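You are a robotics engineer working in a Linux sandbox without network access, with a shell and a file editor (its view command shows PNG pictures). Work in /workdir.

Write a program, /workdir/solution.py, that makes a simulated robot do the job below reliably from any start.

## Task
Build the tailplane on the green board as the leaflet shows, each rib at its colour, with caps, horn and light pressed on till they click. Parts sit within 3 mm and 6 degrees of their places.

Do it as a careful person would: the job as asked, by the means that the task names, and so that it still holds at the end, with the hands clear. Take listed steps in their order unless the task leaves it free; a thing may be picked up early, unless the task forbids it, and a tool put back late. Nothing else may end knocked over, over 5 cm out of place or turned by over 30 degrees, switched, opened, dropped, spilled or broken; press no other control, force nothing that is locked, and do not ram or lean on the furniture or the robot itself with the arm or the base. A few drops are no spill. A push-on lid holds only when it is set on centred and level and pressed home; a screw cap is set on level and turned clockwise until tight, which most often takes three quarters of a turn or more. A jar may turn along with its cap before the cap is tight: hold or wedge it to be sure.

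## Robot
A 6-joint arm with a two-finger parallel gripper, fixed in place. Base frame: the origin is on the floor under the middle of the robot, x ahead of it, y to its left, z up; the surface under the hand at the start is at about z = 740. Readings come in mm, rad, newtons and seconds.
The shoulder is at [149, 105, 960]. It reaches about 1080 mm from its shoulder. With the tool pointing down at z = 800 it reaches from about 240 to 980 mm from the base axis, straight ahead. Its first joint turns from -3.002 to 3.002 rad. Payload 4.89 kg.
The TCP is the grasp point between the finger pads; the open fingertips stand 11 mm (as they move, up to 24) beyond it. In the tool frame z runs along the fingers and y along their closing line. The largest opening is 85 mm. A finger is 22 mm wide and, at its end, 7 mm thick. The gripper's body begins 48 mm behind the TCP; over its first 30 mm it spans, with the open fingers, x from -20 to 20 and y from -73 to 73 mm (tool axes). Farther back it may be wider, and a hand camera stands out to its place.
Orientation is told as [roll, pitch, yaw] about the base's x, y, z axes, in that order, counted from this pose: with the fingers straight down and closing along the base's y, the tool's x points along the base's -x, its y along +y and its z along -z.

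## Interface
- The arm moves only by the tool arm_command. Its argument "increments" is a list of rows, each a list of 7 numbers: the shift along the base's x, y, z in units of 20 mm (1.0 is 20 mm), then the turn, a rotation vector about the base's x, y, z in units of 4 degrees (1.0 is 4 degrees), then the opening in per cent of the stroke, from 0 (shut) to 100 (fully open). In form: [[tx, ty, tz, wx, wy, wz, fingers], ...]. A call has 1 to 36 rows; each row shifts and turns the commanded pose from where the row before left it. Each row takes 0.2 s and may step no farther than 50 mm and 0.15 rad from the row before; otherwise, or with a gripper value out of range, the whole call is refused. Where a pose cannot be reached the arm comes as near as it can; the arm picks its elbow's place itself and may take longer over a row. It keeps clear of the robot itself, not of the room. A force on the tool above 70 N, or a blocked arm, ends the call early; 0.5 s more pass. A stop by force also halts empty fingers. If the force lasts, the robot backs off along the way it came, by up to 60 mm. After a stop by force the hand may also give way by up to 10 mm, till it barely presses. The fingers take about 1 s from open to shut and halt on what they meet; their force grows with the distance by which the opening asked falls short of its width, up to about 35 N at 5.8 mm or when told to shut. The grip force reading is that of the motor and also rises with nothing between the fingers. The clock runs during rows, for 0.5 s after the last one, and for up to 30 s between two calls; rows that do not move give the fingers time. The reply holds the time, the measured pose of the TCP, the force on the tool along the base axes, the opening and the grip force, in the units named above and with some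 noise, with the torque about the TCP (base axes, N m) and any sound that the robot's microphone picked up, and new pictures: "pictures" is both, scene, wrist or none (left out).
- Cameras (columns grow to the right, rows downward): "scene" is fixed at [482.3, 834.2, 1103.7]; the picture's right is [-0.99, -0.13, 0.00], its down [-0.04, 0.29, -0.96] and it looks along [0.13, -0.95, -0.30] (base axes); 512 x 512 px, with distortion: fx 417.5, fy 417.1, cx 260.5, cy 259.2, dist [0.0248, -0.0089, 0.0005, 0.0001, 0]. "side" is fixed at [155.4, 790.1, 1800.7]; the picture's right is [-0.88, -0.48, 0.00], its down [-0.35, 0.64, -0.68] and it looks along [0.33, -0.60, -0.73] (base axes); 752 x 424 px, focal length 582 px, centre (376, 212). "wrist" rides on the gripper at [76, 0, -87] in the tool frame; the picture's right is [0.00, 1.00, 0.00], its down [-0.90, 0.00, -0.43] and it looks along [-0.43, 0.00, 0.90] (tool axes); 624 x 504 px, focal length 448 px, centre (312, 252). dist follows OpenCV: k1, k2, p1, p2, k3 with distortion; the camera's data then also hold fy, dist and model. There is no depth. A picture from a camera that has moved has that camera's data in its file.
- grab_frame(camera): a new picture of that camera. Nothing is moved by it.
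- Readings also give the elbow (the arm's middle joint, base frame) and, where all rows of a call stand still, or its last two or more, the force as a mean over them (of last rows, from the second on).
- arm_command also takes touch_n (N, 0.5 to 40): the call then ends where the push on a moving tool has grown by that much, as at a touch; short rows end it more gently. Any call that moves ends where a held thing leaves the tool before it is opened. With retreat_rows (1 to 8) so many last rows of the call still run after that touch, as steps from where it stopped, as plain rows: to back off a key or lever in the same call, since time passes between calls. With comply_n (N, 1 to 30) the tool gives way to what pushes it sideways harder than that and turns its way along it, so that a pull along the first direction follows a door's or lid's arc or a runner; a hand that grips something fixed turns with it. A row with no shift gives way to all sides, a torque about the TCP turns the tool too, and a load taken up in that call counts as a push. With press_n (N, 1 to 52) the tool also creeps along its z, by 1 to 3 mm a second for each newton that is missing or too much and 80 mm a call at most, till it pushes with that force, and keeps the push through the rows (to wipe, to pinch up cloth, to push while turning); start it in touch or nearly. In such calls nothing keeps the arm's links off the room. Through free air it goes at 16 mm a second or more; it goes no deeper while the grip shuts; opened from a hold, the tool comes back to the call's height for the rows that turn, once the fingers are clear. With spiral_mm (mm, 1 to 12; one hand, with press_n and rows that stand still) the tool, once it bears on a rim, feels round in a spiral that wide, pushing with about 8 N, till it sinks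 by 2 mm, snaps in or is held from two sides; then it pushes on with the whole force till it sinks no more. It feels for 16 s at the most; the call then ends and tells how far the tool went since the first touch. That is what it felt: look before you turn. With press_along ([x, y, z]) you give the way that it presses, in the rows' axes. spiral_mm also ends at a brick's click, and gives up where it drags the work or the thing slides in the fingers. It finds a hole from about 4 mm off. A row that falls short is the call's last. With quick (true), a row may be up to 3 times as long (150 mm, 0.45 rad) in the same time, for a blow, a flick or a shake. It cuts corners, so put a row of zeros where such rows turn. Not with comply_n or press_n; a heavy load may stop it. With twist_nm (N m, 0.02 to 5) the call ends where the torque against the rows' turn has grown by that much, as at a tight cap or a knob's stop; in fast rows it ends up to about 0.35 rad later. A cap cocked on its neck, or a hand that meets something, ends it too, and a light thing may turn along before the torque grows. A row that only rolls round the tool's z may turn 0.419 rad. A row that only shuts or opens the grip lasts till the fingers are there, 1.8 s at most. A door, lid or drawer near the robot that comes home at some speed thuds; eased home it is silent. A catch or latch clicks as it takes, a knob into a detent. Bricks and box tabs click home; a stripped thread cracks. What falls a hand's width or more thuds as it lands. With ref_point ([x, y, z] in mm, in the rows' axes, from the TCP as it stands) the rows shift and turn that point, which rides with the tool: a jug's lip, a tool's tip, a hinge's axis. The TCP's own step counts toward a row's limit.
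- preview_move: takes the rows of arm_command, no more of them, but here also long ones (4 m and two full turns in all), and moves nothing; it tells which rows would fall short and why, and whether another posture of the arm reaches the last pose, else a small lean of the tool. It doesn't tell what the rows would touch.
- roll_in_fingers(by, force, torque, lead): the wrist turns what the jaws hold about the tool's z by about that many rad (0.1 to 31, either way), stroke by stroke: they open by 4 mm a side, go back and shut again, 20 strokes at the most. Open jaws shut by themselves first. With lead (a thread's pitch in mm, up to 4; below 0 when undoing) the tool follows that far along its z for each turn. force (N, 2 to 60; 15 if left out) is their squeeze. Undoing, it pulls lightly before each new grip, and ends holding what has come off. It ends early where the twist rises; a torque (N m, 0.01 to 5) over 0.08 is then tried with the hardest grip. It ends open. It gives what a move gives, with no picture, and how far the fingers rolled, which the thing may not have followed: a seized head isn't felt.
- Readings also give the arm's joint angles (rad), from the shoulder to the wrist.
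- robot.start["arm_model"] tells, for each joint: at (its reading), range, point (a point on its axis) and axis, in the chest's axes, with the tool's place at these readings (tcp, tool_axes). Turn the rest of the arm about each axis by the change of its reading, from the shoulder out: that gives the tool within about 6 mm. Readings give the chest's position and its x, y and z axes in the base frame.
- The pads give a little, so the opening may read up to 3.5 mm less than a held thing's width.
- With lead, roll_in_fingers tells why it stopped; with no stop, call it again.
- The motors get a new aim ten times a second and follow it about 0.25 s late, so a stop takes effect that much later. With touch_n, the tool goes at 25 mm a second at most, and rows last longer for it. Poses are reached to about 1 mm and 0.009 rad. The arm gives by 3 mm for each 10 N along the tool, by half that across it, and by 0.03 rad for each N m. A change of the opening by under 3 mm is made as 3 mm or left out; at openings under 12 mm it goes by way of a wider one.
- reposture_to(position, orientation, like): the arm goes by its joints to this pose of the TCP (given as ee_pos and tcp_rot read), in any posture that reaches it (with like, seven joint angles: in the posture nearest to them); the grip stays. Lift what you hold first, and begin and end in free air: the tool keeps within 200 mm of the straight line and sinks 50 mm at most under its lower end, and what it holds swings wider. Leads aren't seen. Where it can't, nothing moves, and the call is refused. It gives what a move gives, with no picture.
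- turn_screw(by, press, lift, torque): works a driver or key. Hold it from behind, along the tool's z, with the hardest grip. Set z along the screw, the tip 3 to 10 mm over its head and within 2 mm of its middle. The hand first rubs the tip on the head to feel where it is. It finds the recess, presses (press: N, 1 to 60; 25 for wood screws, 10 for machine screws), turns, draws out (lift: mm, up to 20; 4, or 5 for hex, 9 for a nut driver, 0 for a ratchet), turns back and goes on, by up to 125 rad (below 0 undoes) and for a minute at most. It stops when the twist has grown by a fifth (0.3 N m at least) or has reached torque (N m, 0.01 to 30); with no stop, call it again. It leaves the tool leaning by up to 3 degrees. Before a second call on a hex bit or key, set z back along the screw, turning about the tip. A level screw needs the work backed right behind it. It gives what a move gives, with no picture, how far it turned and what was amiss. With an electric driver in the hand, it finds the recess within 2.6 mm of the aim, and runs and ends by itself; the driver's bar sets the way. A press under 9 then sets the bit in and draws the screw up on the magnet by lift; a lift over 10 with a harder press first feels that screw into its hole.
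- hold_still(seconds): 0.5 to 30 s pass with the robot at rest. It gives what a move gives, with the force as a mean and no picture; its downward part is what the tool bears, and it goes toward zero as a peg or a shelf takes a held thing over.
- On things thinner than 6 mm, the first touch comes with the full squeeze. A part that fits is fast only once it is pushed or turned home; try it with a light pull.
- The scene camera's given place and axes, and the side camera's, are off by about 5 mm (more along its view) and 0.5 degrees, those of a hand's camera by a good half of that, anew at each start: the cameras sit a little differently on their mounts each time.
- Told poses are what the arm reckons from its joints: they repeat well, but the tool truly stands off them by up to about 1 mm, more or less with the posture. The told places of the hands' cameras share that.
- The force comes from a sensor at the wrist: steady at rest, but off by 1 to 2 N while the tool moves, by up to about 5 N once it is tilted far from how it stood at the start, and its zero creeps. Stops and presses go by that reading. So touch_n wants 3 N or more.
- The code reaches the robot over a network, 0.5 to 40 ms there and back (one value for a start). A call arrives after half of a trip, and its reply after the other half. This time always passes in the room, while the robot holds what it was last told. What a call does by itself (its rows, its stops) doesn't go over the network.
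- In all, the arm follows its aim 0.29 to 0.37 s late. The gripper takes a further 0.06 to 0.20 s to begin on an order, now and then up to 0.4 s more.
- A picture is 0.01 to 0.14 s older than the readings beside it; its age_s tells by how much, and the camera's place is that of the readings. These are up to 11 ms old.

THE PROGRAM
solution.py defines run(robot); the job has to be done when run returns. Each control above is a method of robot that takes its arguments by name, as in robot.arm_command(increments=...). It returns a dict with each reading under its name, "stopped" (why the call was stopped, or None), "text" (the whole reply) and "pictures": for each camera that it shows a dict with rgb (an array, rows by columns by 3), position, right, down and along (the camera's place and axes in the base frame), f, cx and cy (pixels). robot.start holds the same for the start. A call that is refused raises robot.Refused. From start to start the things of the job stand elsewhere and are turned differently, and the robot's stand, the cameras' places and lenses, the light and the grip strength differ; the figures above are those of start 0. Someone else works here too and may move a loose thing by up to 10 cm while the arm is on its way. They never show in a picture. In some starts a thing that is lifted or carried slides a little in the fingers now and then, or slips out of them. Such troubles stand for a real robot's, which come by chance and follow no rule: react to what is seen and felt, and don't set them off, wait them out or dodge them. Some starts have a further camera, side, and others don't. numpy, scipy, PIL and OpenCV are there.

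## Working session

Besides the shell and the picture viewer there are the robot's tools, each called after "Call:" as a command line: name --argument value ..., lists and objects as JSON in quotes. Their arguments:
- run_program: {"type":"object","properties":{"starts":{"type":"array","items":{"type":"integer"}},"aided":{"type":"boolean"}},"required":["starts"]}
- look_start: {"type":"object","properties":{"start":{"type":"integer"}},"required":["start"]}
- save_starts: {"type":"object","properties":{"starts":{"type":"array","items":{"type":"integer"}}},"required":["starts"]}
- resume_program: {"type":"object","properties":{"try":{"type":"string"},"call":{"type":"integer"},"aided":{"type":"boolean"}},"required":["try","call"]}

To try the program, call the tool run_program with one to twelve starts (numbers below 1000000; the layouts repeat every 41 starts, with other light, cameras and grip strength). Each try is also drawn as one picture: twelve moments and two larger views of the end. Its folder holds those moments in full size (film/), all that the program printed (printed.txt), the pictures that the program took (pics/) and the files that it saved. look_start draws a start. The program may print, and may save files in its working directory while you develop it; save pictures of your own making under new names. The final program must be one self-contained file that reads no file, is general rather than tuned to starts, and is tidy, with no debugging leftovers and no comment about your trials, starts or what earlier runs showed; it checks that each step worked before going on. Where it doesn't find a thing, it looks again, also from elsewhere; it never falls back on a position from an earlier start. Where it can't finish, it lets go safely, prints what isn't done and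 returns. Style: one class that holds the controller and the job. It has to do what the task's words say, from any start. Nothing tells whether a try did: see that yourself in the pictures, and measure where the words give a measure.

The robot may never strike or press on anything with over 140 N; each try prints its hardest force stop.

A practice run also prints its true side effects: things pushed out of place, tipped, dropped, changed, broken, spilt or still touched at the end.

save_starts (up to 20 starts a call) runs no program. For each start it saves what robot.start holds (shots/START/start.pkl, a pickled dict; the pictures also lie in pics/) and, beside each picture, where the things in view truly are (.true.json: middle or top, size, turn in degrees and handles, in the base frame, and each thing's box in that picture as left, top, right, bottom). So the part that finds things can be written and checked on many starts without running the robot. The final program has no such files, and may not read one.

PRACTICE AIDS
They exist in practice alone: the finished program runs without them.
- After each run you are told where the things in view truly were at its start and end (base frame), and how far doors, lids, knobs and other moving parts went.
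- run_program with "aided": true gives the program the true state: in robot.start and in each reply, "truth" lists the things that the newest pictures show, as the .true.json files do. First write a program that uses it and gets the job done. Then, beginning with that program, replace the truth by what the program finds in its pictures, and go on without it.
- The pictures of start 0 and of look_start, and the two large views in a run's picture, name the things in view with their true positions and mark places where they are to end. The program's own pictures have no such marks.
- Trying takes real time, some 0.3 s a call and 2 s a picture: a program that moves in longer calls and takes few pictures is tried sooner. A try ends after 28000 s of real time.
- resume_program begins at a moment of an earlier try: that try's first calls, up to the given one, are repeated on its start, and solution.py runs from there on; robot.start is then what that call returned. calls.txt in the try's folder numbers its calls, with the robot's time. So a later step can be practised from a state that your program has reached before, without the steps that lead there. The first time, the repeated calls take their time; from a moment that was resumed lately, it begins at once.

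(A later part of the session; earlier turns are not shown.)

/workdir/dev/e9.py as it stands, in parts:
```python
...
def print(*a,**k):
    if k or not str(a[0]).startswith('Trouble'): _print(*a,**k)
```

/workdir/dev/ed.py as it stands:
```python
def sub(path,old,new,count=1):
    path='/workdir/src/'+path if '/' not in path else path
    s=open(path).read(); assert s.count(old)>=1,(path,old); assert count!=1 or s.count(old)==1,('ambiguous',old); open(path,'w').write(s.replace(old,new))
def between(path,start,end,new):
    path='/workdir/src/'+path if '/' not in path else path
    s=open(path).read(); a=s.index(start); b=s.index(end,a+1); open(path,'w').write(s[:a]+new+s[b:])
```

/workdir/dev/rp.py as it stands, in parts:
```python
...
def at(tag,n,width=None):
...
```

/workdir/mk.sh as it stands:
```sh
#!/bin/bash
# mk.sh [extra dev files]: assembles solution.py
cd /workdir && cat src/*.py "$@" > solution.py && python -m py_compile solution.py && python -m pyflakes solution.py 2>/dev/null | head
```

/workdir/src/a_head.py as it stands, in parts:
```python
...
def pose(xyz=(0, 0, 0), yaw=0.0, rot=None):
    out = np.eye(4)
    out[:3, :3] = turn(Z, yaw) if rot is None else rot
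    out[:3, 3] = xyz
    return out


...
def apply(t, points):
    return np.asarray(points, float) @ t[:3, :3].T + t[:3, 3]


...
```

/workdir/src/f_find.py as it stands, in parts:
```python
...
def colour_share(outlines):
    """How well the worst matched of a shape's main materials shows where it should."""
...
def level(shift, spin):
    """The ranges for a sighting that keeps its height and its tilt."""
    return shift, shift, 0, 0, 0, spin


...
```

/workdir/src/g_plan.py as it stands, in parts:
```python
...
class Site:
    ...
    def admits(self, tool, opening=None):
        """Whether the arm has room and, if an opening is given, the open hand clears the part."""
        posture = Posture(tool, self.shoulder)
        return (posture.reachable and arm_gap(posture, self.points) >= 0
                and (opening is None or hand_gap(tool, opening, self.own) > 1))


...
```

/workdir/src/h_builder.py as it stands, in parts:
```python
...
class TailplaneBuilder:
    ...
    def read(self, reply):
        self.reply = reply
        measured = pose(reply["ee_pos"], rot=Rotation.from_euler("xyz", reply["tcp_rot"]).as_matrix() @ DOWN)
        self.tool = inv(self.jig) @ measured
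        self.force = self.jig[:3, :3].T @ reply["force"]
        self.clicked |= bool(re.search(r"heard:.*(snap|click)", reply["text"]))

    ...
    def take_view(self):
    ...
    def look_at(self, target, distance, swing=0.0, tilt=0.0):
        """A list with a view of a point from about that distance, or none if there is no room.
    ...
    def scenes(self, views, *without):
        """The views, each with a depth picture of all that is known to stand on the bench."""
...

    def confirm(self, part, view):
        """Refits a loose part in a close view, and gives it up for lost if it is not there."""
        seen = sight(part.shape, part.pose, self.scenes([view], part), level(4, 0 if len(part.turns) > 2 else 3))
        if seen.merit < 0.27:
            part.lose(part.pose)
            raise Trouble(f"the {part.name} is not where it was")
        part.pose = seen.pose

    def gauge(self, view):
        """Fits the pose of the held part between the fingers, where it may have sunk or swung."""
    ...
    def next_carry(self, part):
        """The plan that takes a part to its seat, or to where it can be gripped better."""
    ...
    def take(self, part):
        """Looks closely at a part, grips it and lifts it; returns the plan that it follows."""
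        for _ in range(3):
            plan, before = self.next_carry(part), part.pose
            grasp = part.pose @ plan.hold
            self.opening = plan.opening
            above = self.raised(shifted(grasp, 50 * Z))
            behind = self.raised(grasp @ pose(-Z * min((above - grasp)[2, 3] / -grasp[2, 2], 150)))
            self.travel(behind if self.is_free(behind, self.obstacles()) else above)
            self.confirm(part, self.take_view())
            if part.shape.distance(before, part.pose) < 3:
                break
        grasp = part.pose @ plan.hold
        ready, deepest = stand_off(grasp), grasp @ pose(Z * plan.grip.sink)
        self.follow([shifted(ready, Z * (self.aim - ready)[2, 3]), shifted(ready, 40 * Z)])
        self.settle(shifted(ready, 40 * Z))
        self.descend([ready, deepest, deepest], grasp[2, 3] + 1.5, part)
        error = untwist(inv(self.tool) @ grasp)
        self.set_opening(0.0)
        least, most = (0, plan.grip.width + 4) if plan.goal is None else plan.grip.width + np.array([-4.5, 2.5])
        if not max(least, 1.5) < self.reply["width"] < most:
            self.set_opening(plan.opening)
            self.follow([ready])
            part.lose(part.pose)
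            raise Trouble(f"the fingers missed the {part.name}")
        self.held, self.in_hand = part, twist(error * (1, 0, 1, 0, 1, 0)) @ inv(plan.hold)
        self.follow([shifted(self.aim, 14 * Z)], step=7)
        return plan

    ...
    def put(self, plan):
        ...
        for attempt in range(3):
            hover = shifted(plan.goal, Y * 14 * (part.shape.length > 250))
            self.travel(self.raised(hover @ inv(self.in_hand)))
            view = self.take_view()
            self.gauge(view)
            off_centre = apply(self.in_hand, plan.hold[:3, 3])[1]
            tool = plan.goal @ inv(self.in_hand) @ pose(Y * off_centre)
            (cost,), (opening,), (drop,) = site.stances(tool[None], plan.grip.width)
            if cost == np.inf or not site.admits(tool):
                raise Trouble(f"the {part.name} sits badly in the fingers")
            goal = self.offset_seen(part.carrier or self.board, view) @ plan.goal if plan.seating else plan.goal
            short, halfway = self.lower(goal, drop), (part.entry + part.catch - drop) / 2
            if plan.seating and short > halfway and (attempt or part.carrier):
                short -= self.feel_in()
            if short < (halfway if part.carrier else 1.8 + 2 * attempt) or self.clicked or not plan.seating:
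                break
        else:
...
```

View /tmp/m.png

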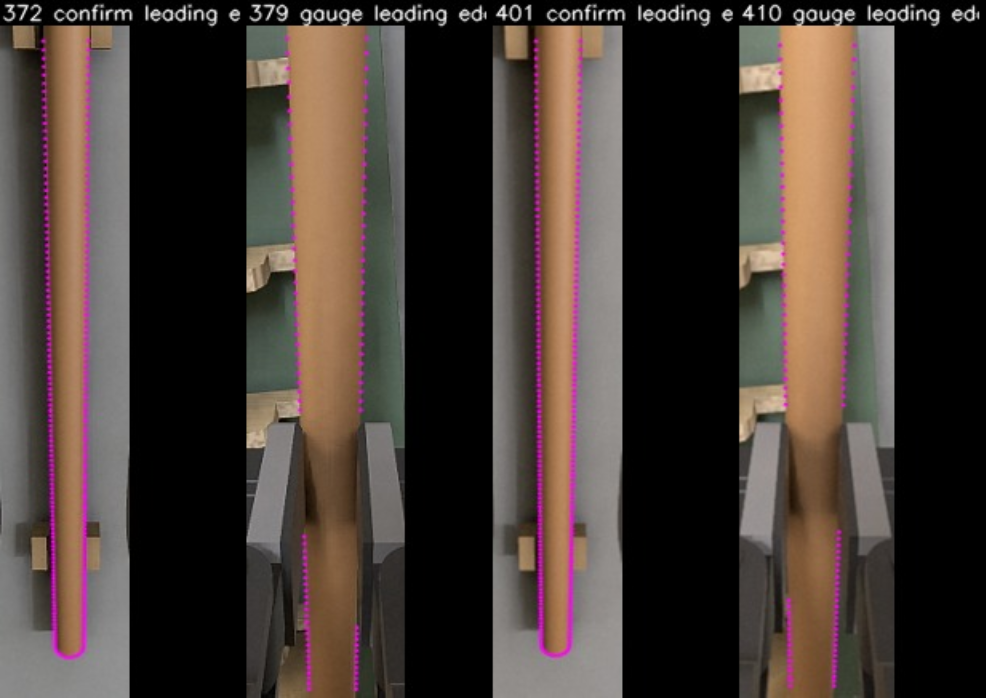

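```bash
cd /workdir; sed -n '/^def sight/,/^def /p' src/f_find.py; sed -n '/^class Grip/,/def lose/p' src/e_parts.py; sed -n '/def holds/,/^$/p' src/e_parts.py; sed -n '/^def align/,/^def /p' src/c_vision.py; python - <<'E'
import glob,cv2,numpy as np
ims=[cv2.imread(glob.glob(f'runs/041_start{s}/fits/*{k}_leading*')[0]) for s in (51,54) for k in('confirm','gauge')]
h=max(i.shape[0] for i in ims)
cv2.imwrite('/tmp/m.png',cv2.resize(np.hstack([np.pad(i,((0,h-i.shape[0]),(0,4),(0,0))) for i in ims]),None,fx=1.6,fy=1.6))
E
```

```text
def sight(shape, guess, scenes, ranges, sigma=(5, 5, 0.3, 0.1, 0.1, 5), most=4):
    """Refines a guess in the views that show it best.

    ranges and sigma go with shifts along, across and up, and turns about these three.
    """
    marks = apply(guess, shape.points[::max(1, len(shape.points) // 60)])
    worth = np.array([sample(np.float32(~view.hand), view.project(marks)[None])[0]
                      / np.linalg.norm(view.camera[:3, 3] - marks, axis=1) for view, _ in scenes])
    chosen = []
    while len(chosen) < most and worth.max(initial=0) > 1e-4:
        chosen.append(worth.sum(1).argmax())
        worth[:, worth[chosen[-1]] > 0] *= 0.3
        worth[chosen[-1]] = 0
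    scenes = [scenes[i] for i in chosen]
    if not scenes:
        return Sighting(guess)
    long_side = guess[:3, 0] if abs(guess[2, 0]) < 0.7 else guess[:3, 2]
    pivot = pose(apply(guess, shape.middle), heading(long_side))
    local = inv(pivot) @ guess
    match = align(shape, scenes, lambda x, view: inv(view.camera) @ pivot @ twist(x) @ local, sigma,
                  {key: size for key, size in enumerate(ranges) if size})
    return Sighting(pivot @ twist(match.x) @ local, match.support, colour_share(match.outlines))


def level(shift, spin):
class Grip:
    """Two opposite faces of a part, across one of its axes.

    face gives their ranges along the two other axes, the lower axis first.  Along the first of
    these, best is where the pads should lie, and landmarks are where something shows how far a
    long part has slid.  On narrow faces the fingers sink deeper than planned, till they touch down.
    """
    axis: int
    span: tuple
    face: tuple
    best: float = 0.0
    cost: float = 0.0
    landmarks: tuple = ()
    sink: float = 0.0

    @property
    def width(self):
        return self.span[1] - self.span[0]

    @functools.lru_cache(maxsize=4)
    def holds(self, shape):
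        """Tool poses in the part's frame with enough of the pads on the faces, and their costs."""
        closing, plane = np.eye(3)[self.axis], np.delete(np.eye(3), self.axis, 0)
        low, high = np.array(self.face, float).T
        centre = np.array([np.clip(self.best, low[0], high[0]), high[1]])
        steps = np.clip((high[0] - low[0]) / 10, 2, 5), 1.5
        spots = [middle + step * np.arange(np.ceil((a - 14 - middle) / step), (b + 14 - middle) / step)
                 for a, middle, b, step in zip(low, centre, high, steps)]
        tips = np.array(list(itertools.product(*spots)))
        pad = np.mgrid[-10:11:2, -23:0:2].reshape(2, -1).T
        ample = min(330, 0.9 * np.minimum(high - low, 22).prod())
        beyond = np.abs(shape.skin @ closing - np.mean(self.span)) - self.width / 2
        juts = np.unique(np.round(shape.skin[(beyond > 0.8) & (beyond < 8)] @ plane.T), axis=0)
        poses, costs = [], []
        for angle in np.radians(np.arange(0, 360, 10)):
            across, along = np.array([[np.cos(angle), np.sin(angle)], [np.sin(angle), -np.cos(angle)]])
            points = tips[:, None] + pad @ np.array([across, along])
            cover = ramp(np.minimum(points - low, high - points), -1, 1).prod(-1)
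            share = np.minimum(4 * cover.sum(1) / ample, 1)
            s, t = np.moveaxis((juts - tips[:, None]) @ np.c_[across, along], -1, 0)
            keep = (share > 0.33) & ~np.any((np.abs(s) < 12.2) & (t < 1.2), axis=1)
            contact = np.einsum("ij,ijk->ik", cover[keep], points[keep]) / cover[keep].sum(1)[:, None]
            cost = (self.cost + 14 * (1 - share[keep]) ** 2 + 0.04 * np.abs(contact[:, 0] - self.best)
                    + np.abs((contact - tips[keep]) @ np.c_[across, along]) @ (0.3, 0.02))
            for side in (closing, -closing):
                rot = np.c_[np.cross(side, along @ plane), side, along @ plane]
                tool = np.tile(pose(rot=rot), (len(cost), 1, 1))
                tool[:, :3, 3] = (tips[keep] - fingertip(self.width) * along) @ plane + closing * np.mean(self.span)
                marks = np.c_[self.landmarks, [high[1]] * len(self.landmarks)] @ plane
                ahead = (marks - tool[:, None, :3, 3]) @ rot[:, 0]
                unseen = len(marks) > 0 and ~np.any((ahead > 28) & (ahead < 75), axis=1)
                poses.append(tool)
                costs.append(cost + 12 * unseen)
        return np.vstack(poses), np.concatenate(costs)


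@dataclass(eq=False)
class Wall:
    """A low, fixed edge: y points away from it at its foot, and gap is the room a finger needs there."""
    foot: np.ndarray
    gap: float


@dataclass(eq=False)
class Part(Thing):
    """A part with its seat, and with what it takes to get it there.

    entry is how high above its seat it first meets anything, catch where it stands till it is
    pressed, and drop from how high it may be let slide home; homes are its poses in holders; turns
    about z and spins about its long axis leave it unchanged; crown is where it is pressed; carrier
    is the part that it is pressed on to; walls are where it can be stood up when it lies flat;
    trestles are where a bar that is a little higher than wide can be rolled off its side.
    """
    step: int = 0
    seat: np.ndarray = None
    grips: tuple = ()
    entry: float = 0.0
    catch: float = 0.0
    drop: float = 0.0
    homes: tuple = ()
    turns: tuple = (0,)
    spins: tuple = (np.eye(3),)
    walls: tuple = ()
    trestles: tuple = ()
    crown: tuple = None
    carrier: "Part" = None
    placed: bool = False
    last_at: np.ndarray = None
    spent_holds: tuple = ()

    @property
    def target(self):
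        """The seat, where its carrier has really come to lie."""
        if self.carrier is None or not self.carrier.placed:
            return self.seat
        return self.carrier.pose @ inv(self.carrier.seat) @ self.seat

    def holds(self, grip):
        """The tool poses and costs of a grip, dearer where they are like one that did not seat the part."""
        holds, costs = grip.holds(self.shape)
        for spent, yaw in itertools.product(self.spent_holds, self.turns):
            apart = np.abs(holds - pose(yaw=yaw) @ spent)
            costs = costs + 6 * np.all(apart < (0.25, 0.25, 0.25, 15), axis=(1, 2))
        return holds, costs

    def lose(self, last_pose):
    def holds(self, shape):
        """Tool poses in the part's frame with enough of the pads on the faces, and their costs."""
        closing, plane = np.eye(3)[self.axis], np.delete(np.eye(3), self.axis, 0)
        low, high = np.array(self.face, float).T
        centre = np.array([np.clip(self.best, low[0], high[0]), high[1]])
        steps = np.clip((high[0] - low[0]) / 10, 2, 5), 1.5
        spots = [middle + step * np.arange(np.ceil((a - 14 - middle) / step), (b + 14 - middle) / step)
                 for a, middle, b, step in zip(low, centre, high, steps)]
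        tips = np.array(list(itertools.product(*spots)))
        pad = np.mgrid[-10:11:2, -23:0:2].reshape(2, -1).T
        ample = min(330, 0.9 * np.minimum(high - low, 22).prod())
        beyond = np.abs(shape.skin @ closing - np.mean(self.span)) - self.width / 2
        juts = np.unique(np.round(shape.skin[(beyond > 0.8) & (beyond < 8)] @ plane.T), axis=0)
        poses, costs = [], []
        for angle in np.radians(np.arange(0, 360, 10)):
            across, along = np.array([[np.cos(angle), np.sin(angle)], [np.sin(angle), -np.cos(angle)]])
            points = tips[:, None] + pad @ np.array([across, along])
            cover = ramp(np.minimum(points - low, high - points), -1, 1).prod(-1)
            share = np.minimum(4 * cover.sum(1) / ample, 1)
            s, t = np.moveaxis((juts - tips[:, None]) @ np.c_[across, along], -1, 0)
            keep = (share > 0.33) & ~np.any((np.abs(s) < 12.2) & (t < 1.2), axis=1)
            contact = np.einsum("ij,ijk->ik", cover[keep], points[keep]) / cover[keep].sum(1)[:, None]
            cost = (self.cost + 14 * (1 - share[keep]) ** 2 + 0.04 * np.abs(contact[:, 0] - self.best)
                    + np.abs((contact - tips[keep]) @ np.c_[across, along]) @ (0.3, 0.02))
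            for side in (closing, -closing):
                rot = np.c_[np.cross(side, along @ plane), side, along @ plane]
                tool = np.tile(pose(rot=rot), (len(cost), 1, 1))
                tool[:, :3, 3] = (tips[keep] - fingertip(self.width) * along) @ plane + closing * np.mean(self.span)
                marks = np.c_[self.landmarks, [high[1]] * len(self.landmarks)] @ plane
                ahead = (marks - tool[:, None, :3, 3]) @ rot[:, 0]
                unseen = len(marks) > 0 and ~np.any((ahead > 28) & (ahead < 75), axis=1)
                poses.append(tool)
                costs.append(cost + 12 * unseen)
        return np.vstack(poses), np.concatenate(costs)

    def holds(self, grip):
        """The tool poses and costs of a grip, dearer where they are like one that did not seat the part."""
        holds, costs = grip.holds(self.shape)
        for spent, yaw in itertools.product(self.spent_holds, self.turns):
            apart = np.abs(holds - pose(yaw=yaw) @ spent)
            costs = costs + 6 * np.all(apart < (0.25, 0.25, 0.25, 15), axis=(1, 2))
        return holds, costs

def align(shape, scenes, place, sigma, search=None, start=None, rounds=3):
    """Fits the parameters x of a shape's pose to the edges in some views.

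    scenes lists (view, canvas of everything else); place(x, view) is the shape's pose in the
    camera's frame; sigma is how far each parameter may be expected from zero; search maps up to
    three parameters to the range that is combed through first.  The first three parameters are
    shifts; the edges that fix the worse borne out of the first two count for half of the support.
    """
    sigma = np.asarray(sigma, float)
    x = np.zeros(len(sigma)) if start is None else np.array(start, float)

    def trace(most):
        found = [Outline(view, shape, place(x, view), backdrop, most) for view, backdrop in scenes]
        return [o for o in found if len(o.points) > 3]

    def motion(outline):
        """The pixels of an outline at x and their derivatives."""
        at = [outline.view.pixels(apply(place(x + d, outline.view), outline.points))
              for d in np.vstack([np.zeros(len(x)), 0.01 * np.eye(len(x))])]
        return at[0], np.stack([(p - at[0]) / 0.01 for p in at[1:]], -1)

    keys, ranges = list(search or {}), np.array(list((search or {}).values()), float)
    while keys:
        outlines = trace(400 // len(scenes))
        if not outlines:
            break
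        slopes = [motion(o)[1][..., keys] for o in outlines]
        rates = np.percentile(np.linalg.norm(np.vstack(slopes), axis=1), 85, axis=0) + 1e-6
        scale = int(2 ** np.clip(np.ceil(np.log2((rates * ranges).max() / 9)), 0, 3))
        counts = np.clip(np.ceil(rates * ranges / scale), 1, 12).astype(int)
        axes = [np.linspace(-r, r, 2 * n + 1) for r, n in zip(ranges, counts if len(keys) < 4 else [2] * 6)]
        trials = np.array(list(itertools.product(*axes)), np.float32)
        cells = np.mgrid[-16:17, -16:17].reshape(2, -1).T[:, ::-1]
        score = np.zeros(len(trials))
        for outline, slope in zip(outlines, slopes):
            patch = outline.response(scale * cells[None], scale)
            patch = patch / (patch + 0.2)
            for some in np.array_split(np.arange(len(trials)), len(trials) // 2000 + 1):
                moves = np.int16(np.clip(np.rint(np.float32(slope) @ trials[some].T / scale), -16, 16)) + 16
                score[some] += outline.weights @ np.take_along_axis(patch, moves[:, 1] * 33 + moves[:, 0], 1)
        x[keys] += trials[np.argmax(score * (1 - 0.01 * np.square(trials / ranges).sum(1)))]
        if scale == 1 and (len(keys) < 4 or counts.max() < 3):
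            break
        ranges = np.minimum(ranges, 2.0 * ranges / counts) if len(keys) < 4 else 0.55 * ranges

    spread, support, extent, outlines = sigma, 0.0, 0.0, []
    for reach in [3.0] * (rounds - 2) + [2.0, 1.5]:
        outlines = trace(500)
        if not outlines:
            break
        offsets, strength = map(np.concatenate, zip(*[o.measure(reach) for o in outlines]))
        slope = np.vstack([np.einsum("ij,ijk->ik", o.across, motion(o)[1]) for o in outlines])
        weights = np.concatenate([o.weights for o in outlines])
        step = np.zeros(len(x))
        for _ in range(6):
            miss = offsets - slope @ step
            trust = 0.1 * weights * strength / (1 + (miss / (0.4 * reach)) ** 2) ** 2
            normal = slope.T @ (slope * trust[:, None]) + np.diag(sigma ** -2)
            step = np.linalg.solve(normal, slope.T @ (trust * offsets) - x / sigma ** 2)
        x = x + step
        spread, extent = np.sqrt(np.diag(np.linalg.inv(normal))), weights.sum()
        borne = strength * ramp(np.abs(miss), 1.4, 0.7)
        bearing = weights[:, None] * unit(slope[:, :3])[:, :2] ** 2
        support = (weights @ borne / extent + ((borne @ bearing + 3) / (bearing.sum(0) + 10)).min()) / 2
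    return Match(x, spread, support, extent, outlines)
```

View /tmp/m.png

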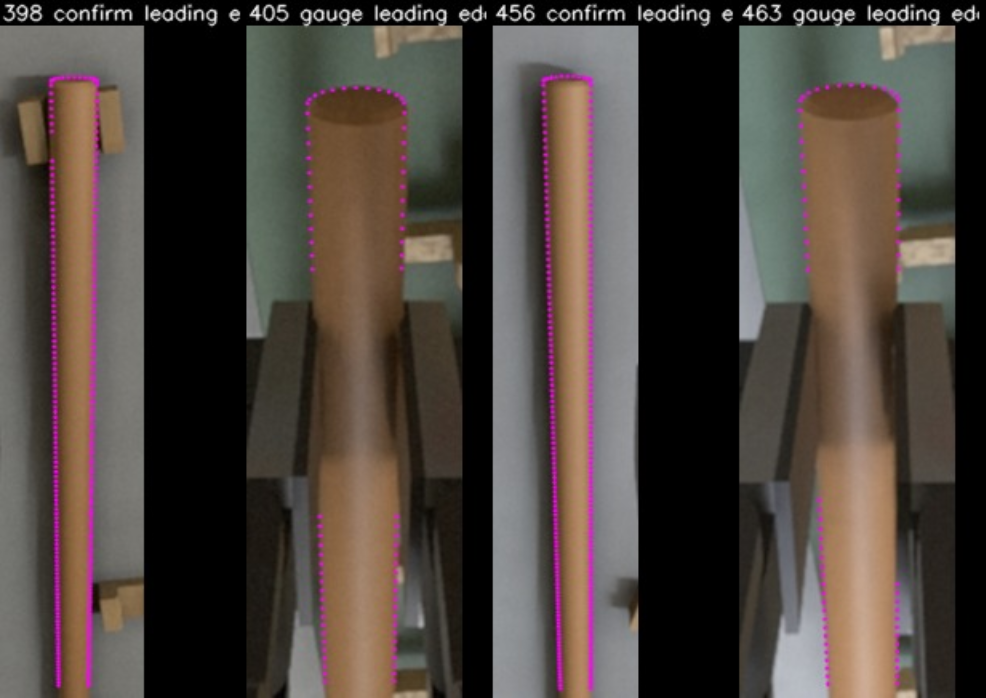

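```bash
cd /workdir/dev; cat > /tmp/e.py <<'E'
from ed import *
sub('e_parts.py','''    @functools.lru_cache(maxsize=4)
    def holds(self, shape):''','''    def hidden_marks(self, tool):
        """The landmarks as points, if the wrist camera has none of them in view from a tool pose."""
        marks = [np.insert([float(mark), self.face[1][1]], self.axis, 0) for mark in self.landmarks]
        return [] if any(28 < (mark - tool[:3, 3]) @ tool[:3, 0] < 75 for mark in marks) else marks

    @functools.lru_cache(maxsize=4)
    def holds(self, shape):''')
between('e_parts.py','''                marks = np.c_[self.landmarks''','''        return np.vstack(poses)''','''                poses.append(tool)
                costs.append(cost + [12 * bool(self.hidden_marks(t)) for t in tool])
''')
sub('h_builder.py','''            self.opening = plan.opening
            above = self.raised''','''            views = [view for mark in plan.grip.hidden_marks(plan.hold)
                     for view in self.look_at(apply(part.pose, mark), 180, tilt=-12)]
            self.opening = plan.opening
            above = self.raised''')
sub('h_builder.py','self.confirm(part, self.take_view())','self.confirm(part, views + [self.take_view()])')
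sub('h_builder.py','''    def confirm(self, part, view):
        """Refits a loose part in a close view, and''','''    def confirm(self, part, views):
        """Refits a loose part in close views, and''')
sub('h_builder.py','self.scenes([view], part), level(4, 0','self.scenes(views, part), level(4, 0')
E
PYTHONPATH=.:$PYTHONPATH python /tmp/e.py; cat > /tmp/t.py <<'E'
from rp import *
b=at('041_start53',399)
for n in('leading edge rod','elevator','front stringer'):
    p=b.P[n]; t=time.time(); h,c=p.holds(p.grips[0]); print(n,len(h),'%.1fs'%(time.time()-t))
p=b.P['leading edge rod']; pl=b.next_carry(p); print(pl.cost,pl.grip.hidden_marks(pl.hold))
E
PYTHONPATH=.:$PYTHONPATH python /tmp/t.py; grep -h "== leading" ../runs/041_start5[36]/log.txt; sed -n '/== root block/,/== root bracket/p' ../runs/041_start54/log.txt | cut -c1-170 | grep -v "^      #"
```

```text
leading edge rod 51276 1.5s
elevator 15296 0.6s
front stringer 57134 1.8s
12.549121677005944 [array([-139.,    0.,    9.]), array([139.,   0.,   9.])]
== leading edge rod (after #399, t=858)
== leading edge rod (after #382, t=780)
== root block (after #175, t=351)
   plan cost 9.1 w 20 open 34 tip [20.   0.  23.5] lean 0 0  goal [-151.    0.    6.    0.    0.   90.] 0.7s
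   #177 confirm sup 0.56 col 1.00 [-0.1  0.1 -0.1 -0.  -0.   0.1]
   #182 took w 19.9
   #184 gauge sup 0.16 col 0.71 [ 0.1 -0.5  0.1  0.   0.   2.3] +- [0.8 0.1 0.4 0.5 0.3 0.1] w 19.9 0.3s
   offset board sup 0.64 col 1.00 [ 0.6 -0.3  0.   0.  -0.   0. ]
   lower drop 6 short 4.8 off [-0.4  0.7 10.5  0.8  0.  -0.2]
   #195 gauge sup 0.18 col 0.69 [0.  0.  0.  0.  0.  0.1] +- [0.8 0.1 0.4 0.5 0.3 0.1] w 19.9 0.3s
   offset board sup 0.62 col 1.00 [ 0.8 -0.2  0.   0.  -0.   0. ]
   lower drop 6 short 4.8 off [-0.2  0.9 10.4  1.   0.2  0.2]
   #206 gauge sup 0.19 col 0.69 [-0.1  0.2 -0.5  0.  -1.2  0.2] +- [0.8 0.1 0.7 0.7 0.9 0.1] w 19.9 0.3s
   offset board sup 0.62 col 1.00 [ 0.6 -0.1  0.1  0.  -0.   0. ]
   lower drop 7 short 4.2 off [-0.2 -0.  10.9  0.7  0.3 -0. ]
== tip block (after #220, t=416)
   plan cost 15.9 w 51 open 65 tip [  4.  -15.4  24. ] lean 10 10  goal [151.   0.   6.   0.   0.  90.] 0.6s
   #222 confirm sup 0.59 col 1.00 [ 0.9  0.5  0.1  0.   0.  -0. ]
   #227 took w 50.7
   #229 gauge sup 0.66 col 1.00 [ 0.6 -0.5 -0.6 -1.2  0.7  0.1] +- [0.1 0.  0.2 0.2 0.1 0.1] w 50.7 0.6s
   offset board sup 0.75 col 1.00 [ 0.  -0.1  0.1  0.  -0.   0. ]
   lower drop 10 short 0.6 off [-0.8 -0.1 10.6 -0.2  0.  -0. ]
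   #240 misfit black rib        2.8 [-0.6 -0.1 -0.   0.1  1.3 -0. ] 3 !!
   #240 misfit white rib        3.6 [-0.3 -0.4  0.1  0.1  1.1  0.1] 3 !!
   #240 misfit root block       inf [0. 0. 0. 0. 0. 0.] 3 !!
   #248 misfit root block       inf [0. 0. 0. 0. 0. 0.] 4 !!
   #248 misfit tip block        2.5 [-0.3 -1.3  0.4  0.1  1.2 -0.2] 3 !!
   #257 misfit tip block        1.5 [0. 0. 0. 0. 0. 0.] 4 
   check 5s
   find_again root block [-151.    27.5   23. ]
   #266 locate root block        0.61 [-150.  106.   21.] up [-0.21, -0.03, 0.98] yaw 91 11s
== root block (after #266, t=527)
   plan cost 10.4 w 20 open 34 tip [25.   0.  23.5] lean 12 0  goal [-151.    0.    6.    0.    0.   90.] 0.4s
   #268 confirm sup 0.45 col 1.00 [ 0.5  0.3  0.1  0.   0.  -0.3]
   #273 took w 20.3
   #275 gauge sup 0.60 col 1.00 [ 0.1 -0.5  1.3 -0.3  0.3  0.5] +- [0.8 0.1 0.5 0.6 0.6 0.1] w 20.3 0.3s
   offset board sup 0.65 col 1.00 [ 0.7 -0.3  0.1  0.  -0.  -0. ]
   lower drop 5 short 0.3 off [-0.1  0.5  5.2  0.2  0.   0. ]
   #287 misfit main spar        1.6 [ 0.3 -0.7  0.4  0.7 -0.  -0.2] 3 
   #287 misfit yellow rib       1.7 [ 0.1 -0.   0.2  0.1  1.7 -0.6] 3 
   #287 misfit black rib        3.2 [-0.4 -0.2  0.1  0.1  1.7 -0.3] 3 !!
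   #287 misfit white rib        3.9 [-0.2 -0.7  0.1  0.1  1.2 -0. ] 3 !!
   #287 misfit root block       1.0 [0. 0. 0. 0. 0. 0.] 3 
   #287 misfit tip block        3.4 [ 0.1 -1.3  0.4  0.1  1.1 -0.4] 3 !!
   check 3s
== root bracket (after #287, t=580)
```

```bash
cd /workdir; python - <<'E'
import glob,cv2,numpy as np,re
ims=[cv2.imread(f) for f in sorted(glob.glob('runs/041_start54/fits/1[78]*root_block*'))]
h=max(i.shape[0] for i in ims)
cv2.imwrite('/tmp/m.png',cv2.resize(np.hstack([np.pad(i,((0,h-i.shape[0]),(0,4),(0,0))) for i in ims]),None,fx=1.5,fy=1.5))
rows=[]
for f in sorted(glob.glob('runs/0[234]*/log.txt')):
    if f<'runs/025': continue
    L=open(f).read().split('\n'); name=''
    for i,l in enumerate(L):
        m=re.match(r'== (.*) \(after',l)
        if m: name=m[1]
        m=re.match(r'\s+#(\d+) gauge sup (\S+) col (\S+)',l)
        if m:
            nxt=[x.strip()[:45] for x in L[i+1:i+25] if 'lower drop' in x or '!!' in x or 'rolled' in x][:1]
            rows.append((float(m[2]),float(m[3]),name,f[5:16],m[1],nxt))
print(len(rows))
for r in sorted(rows)[:32]: print(*r)
E
```

```text
765
0.16 0.71 root block 041_start54 184 ['lower drop 6 short 4.8 off [-0.4  0.7 10.5  0']
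0.18 0.44 tip bracket 026_start8/ 250 ['lower drop 4 short 5.2 off [ 0.   0.8  9.4  0']
0.18 0.69 root block 041_start54 195 ['lower drop 6 short 4.8 off [-0.2  0.9 10.4  1']
0.19 0.69 root block 041_start54 206 ['lower drop 7 short 4.2 off [-0.2 -0.  10.9  0']
0.2 0.39 tip bracket 026_start8/ 267 ['lower drop 6 short 3.9 off [ 0.1  0.2 10.1  0']
0.2 0.53 tip bracket 026_start8/ 260 ['lower drop 5 short 4.0 off [ 0.2  0.4  9.1  0']
0.27 0.37 tip bracket 026_start8/ 233 ['lower drop 0 short -0.0 off [ 0.1  0.  -0.1  ']
0.28 1.0 root cap 041_start51 301 ['lower drop 0 short 1.0 off [-0.2  0.3  1.   0']
0.31 1.0 horn 035_start46 388 ['lower drop 0 short 0.2 off [ 0.3  0.4  0.2  0']
0.37 1.0 main spar 029_start24 38 ['lower drop 0 short 0.5 off [-0.4  0.   0.5  0']
0.37 1.0 main spar 035_start45 38 ['lower drop 0 short -0.3 off [ 0.6 -0.3 -0.3 -']
0.37 1.0 tip block 025_start18 203 ['lower drop 5 short 0.7 off [-0.4  0.8  5.7 -0']
0.38 1.0 main spar 029_start27 38 ['lower drop 0 short -0.4 off [-0.   0.  -0.4  ']
0.38 1.0 root cap 026_start27 341 ['lower drop 0 short -0.8 off [ 0.6 -0.2 -0.8 -']
0.39 1.0 main spar 026_start22 38 ['lower drop 0 short 0.2 off [-0.4 -0.1  0.2  0']
0.4 1.0 main spar 041_start53 59 ['lower drop 0 short 0.7 off [-0.5  0.1  0.7  0']
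0.41 1.0 main spar 031_start43 38 ['lower drop 0 short -0.3 off [ 0.3 -0.3 -0.3 -']
0.41 1.0 main spar 035_start47 86 ['lower drop 0 short -0.1 off [ 0.4 -0.3 -0.1  ']
0.41 1.0 tip cap 025_start18 304 ['lower drop 0 short -0.3 off [ 0.2  0.4 -0.4 -']
0.42 1.0 horn 025_start21 421 ['lower drop 0 short 0.6 off [ 0.8  0.   0.6  0']
0.42 1.0 main spar 029_start17 38 ['lower drop 0 short -0.2 off [ 0.3 -0.2 -0.2  ']
0.43 1.0 horn 025_start18 451 ['lower drop 0 short -0.1 off [ 0.3 -0.3 -0.1  ']
0.43 1.0 main spar 025_start21 38 ['lower drop 0 short 0.3 off [ 0.3 -0.3  0.3 -0']
0.44 0.21 tip bracket 029_start27 238 ['lower drop 0 short 0.2 off [-0.2 -0.1  0.2  0']
0.44 1.0 light 026_start22 414 ['lower drop 0 short 3.4 off [-0.3  0.8  3.4  0']
0.44 1.0 main spar 026_start10 38 ['lower drop 0 short 0.6 off [ 0.3 -0.1  0.6 -0']
0.45 1.0 hinge spar 041_start54 54 ['lower drop 0 short -0.5 off [-0.6  0.1 -0.5  ']
0.45 1.0 main spar 041_start54 38 ['lower drop 0 short -0.2 off [ 0.1 -0.3 -0.2  ']
0.45 1.0 root cap 031_start44 295 ['lower drop 0 short 1.0 off [-0.4  0.5  1.   0']
0.46 1.0 horn 029_start8/ 429 ['lower drop 0 short 0.5 off [ 0.7  0.4  0.5  0']
0.46 1.0 main spar 025_start20 38 ['lower drop 0 short 0.8 off [-0.5 -0.2  0.8 -0']
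0.46 1.0 main spar 026_start16 38 ['lower drop 0 short 1.2 off [0.3 0.1 1.2 0.2 0']
```

View /tmp/m.png

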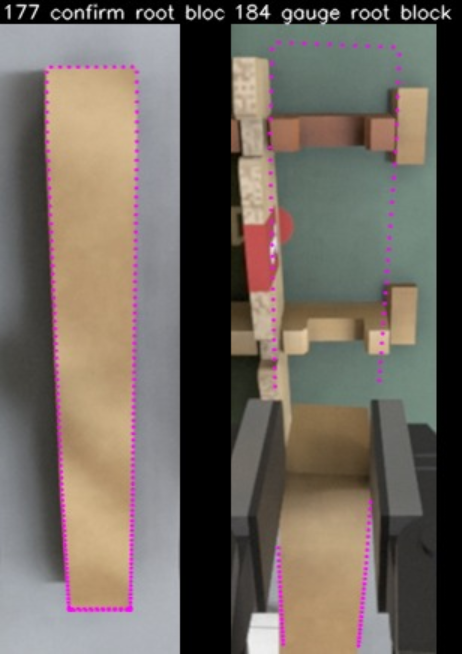

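```bash
cd /workdir; sed -n '/^class Sighting/,/^def sight/p' src/f_find.py; grep -n "self.gauge\|gauge(" src/*.py dev/dbg.py | cut -c1-120; sed -n '/^def colour_share/,/^$/p' src/c_vision.py
```

```text
class Sighting:
    """A pose of a shape with the shares of its edges and colours that the pictures bear out."""
    pose: np.ndarray
    support: float = 0.0
    colour: float = 0.0

    @property
    def merit(self):
        return self.support * np.sqrt(self.colour)


def colour_share(outlines):
    """How well the worst matched of a shape's main materials shows where it should."""
    seen = {}
    for outline in outlines:
        canvas, view = outline.canvas, outline.view
        own = (canvas.owner == SELF) & ~view.hand
        for material in set(np.unique(canvas.material[own])) - {BOARD, STEEL, HOLE}:
            inner = cv2.erode(np.uint8(own & (canvas.material == material)), np.ones((2, 2))) > 0
            seen.setdefault(material, []).append(view.likeness(MATERIALS[material])[inner])
    seen = [np.concatenate(values) for values in seen.values()]
    return min([min(1.0, values.mean() / 0.6) for values in seen if len(values) > 20], default=0.0)


def sight(shape, guess, scenes, ranges, sigma=(5, 5, 0.3, 0.1, 0.1, 5), most=4):
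src/h_builder.py:339:    def gauge(self, view):
src/h_builder.py:551:            self.gauge(view)
src/h_builder.py:637:                self.gauge(self.take_view())
```

```bash
cd /workdir/dev; cat > /tmp/e.py <<'E'
from ed import *
sub('h_builder.py','''            self.gauge(view)
            off_centre''','''            seen = self.gauge(view)
            astray = seen.support < 0.24 and colour_share(seen.outlines) < 0.9
            off_centre''')
sub('h_builder.py','if cost == np.inf or not site.admits(tool):','if astray or cost == np.inf or not site.admits(tool):')
E
PYTHONPATH=.:$PYTHONPATH python /tmp/e.py; cd ..; sed -n '/== front stringer/,/== rear/p' runs/041_start56/log.txt | grep -E "confirm|gauge|offset|lower|tamp|nudge" | cut -c1-120; grep -h "^   #.* tamp \[10\]" runs/041*/log.txt | awk '{printf "%s ",$NF}'; echo; sed -n '/== black rib/,/== white/p' runs/041_start55/log.txt | grep -v "^      #" | cut -c1-130 | head -40; ./mk.sh dev/dbg.py
```

```text
   #324 confirm sup 0.51 col 1.00 [ 0.2  0.   0.   0.   0.  -0.1]
   #331 gauge sup 0.64 col 1.00 [ 3.9  0.3  1.3  0.  -0.7  0.1] +- [0.4 0.1 1.5 1.  1.4 0.2] w 10.1 0.3s
   offset board sup 0.77 col 1.00 [ 0.2  0.7  0.1  0.   0.  -0. ]
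   lower drop 0 short 0.3 off [ 0.5  0.2  0.9  0.1 -0.4  0.1]
   #344 tamp [10] clicked False 4.8
   #344 nudge front stringer
   #356 tamp [10] clicked False -0.0
-0.2 -0.5 -5.8 0.1 0.9 -0.3 -0.1 -0.3 -5.4 0.4 0.4 1.1 0.4 4.8 -0.0 -0.0 
== black rib (after #147, t=281)
   plan cost 0.3 w 6 open 20 tip [ 8.  0. 19.] lean 0 0  goal [76.5  0.   6.   0.   0.  90. ] 0.5s
   #149 confirm sup 0.54 col 1.00 [-0.5 -0.2  0.   0.  -0.   0.1]
   #154 took w 5.9
   !! #155 follow: the black rib slipped out of the fingers 
   !! #155 put: the black rib slipped out of the fingers 
   find_again black rib [-198.2  -27.7   75. ]
   #164 locate black rib         0.52 [-246.  -39.   -1.] up [-0.12, -0.99, -0.08] yaw 84 12s
   #173 locate black rib         0.49 [-246.  -40.   -0.] up [-0.12, -0.99, -0.08] yaw 84 12s
== black rib (after #173, t=358)
   plan cost 6.5 w 34 open 48 tip [ 8.   1.5 17. ] lean 8 0  goal [  58.  -219.    -8.9  -69.3  -69.3   69.3] 1.8s
   #175 confirm sup 0.44 col 1.00 [ 0.2 -1.   0.1  0.  -0.   0.2]
   #182 took w 34.4
   #184 gauge sup 0.62 col 1.00 [-0.7  0.1  0.6 -0.2 -0.2  0.3] +- [0.1 0.1 0.2 0.4 0.2 0.1] w 34.4 0.4s
   lower drop 5 short 0.5 off [ 0.  -0.1  5.5  0.1  0.1  0.2]
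   #189 stand_up black rib
   find_again black rib [  41.  -203.    -8.9]
   #203 locate black rib         0.57 [  76. -203.    6.] up [-0.0, 0.04, 1.0] yaw 90 9s
   #212 locate black rib         0.54 [  76. -202.    6.] up [-0.0, 0.04, 1.0] yaw 90 10s
== black rib (after #212, t=475)
   plan cost 0.6 w 6 open 20 tip [ 8.  0. 19.] lean 2 0  goal [76.5  0.   6.   0.   0.  90. ] 0.2s
   #214 confirm sup 0.51 col 1.00 [-0.5 -0.6 -0.   0.  -0.   0.2]
   #219 took w 5.9
   #221 gauge sup 0.59 col 1.00 [-0.2  0.2  0.2 -0.   0.  -0.2] +- [0.1 0.1 0.3 0.4 0.2 0.1] w 5.9 0.3s
   offset board sup 0.69 col 0.98 [-0.2 -0.1 -0.   0.   0.  -0. ]
   lower drop 0 short 0.7 off [-0.1 -0.   0.7 -0.2  0.1 -0.1]
== white rib (after #226, t=512)
```

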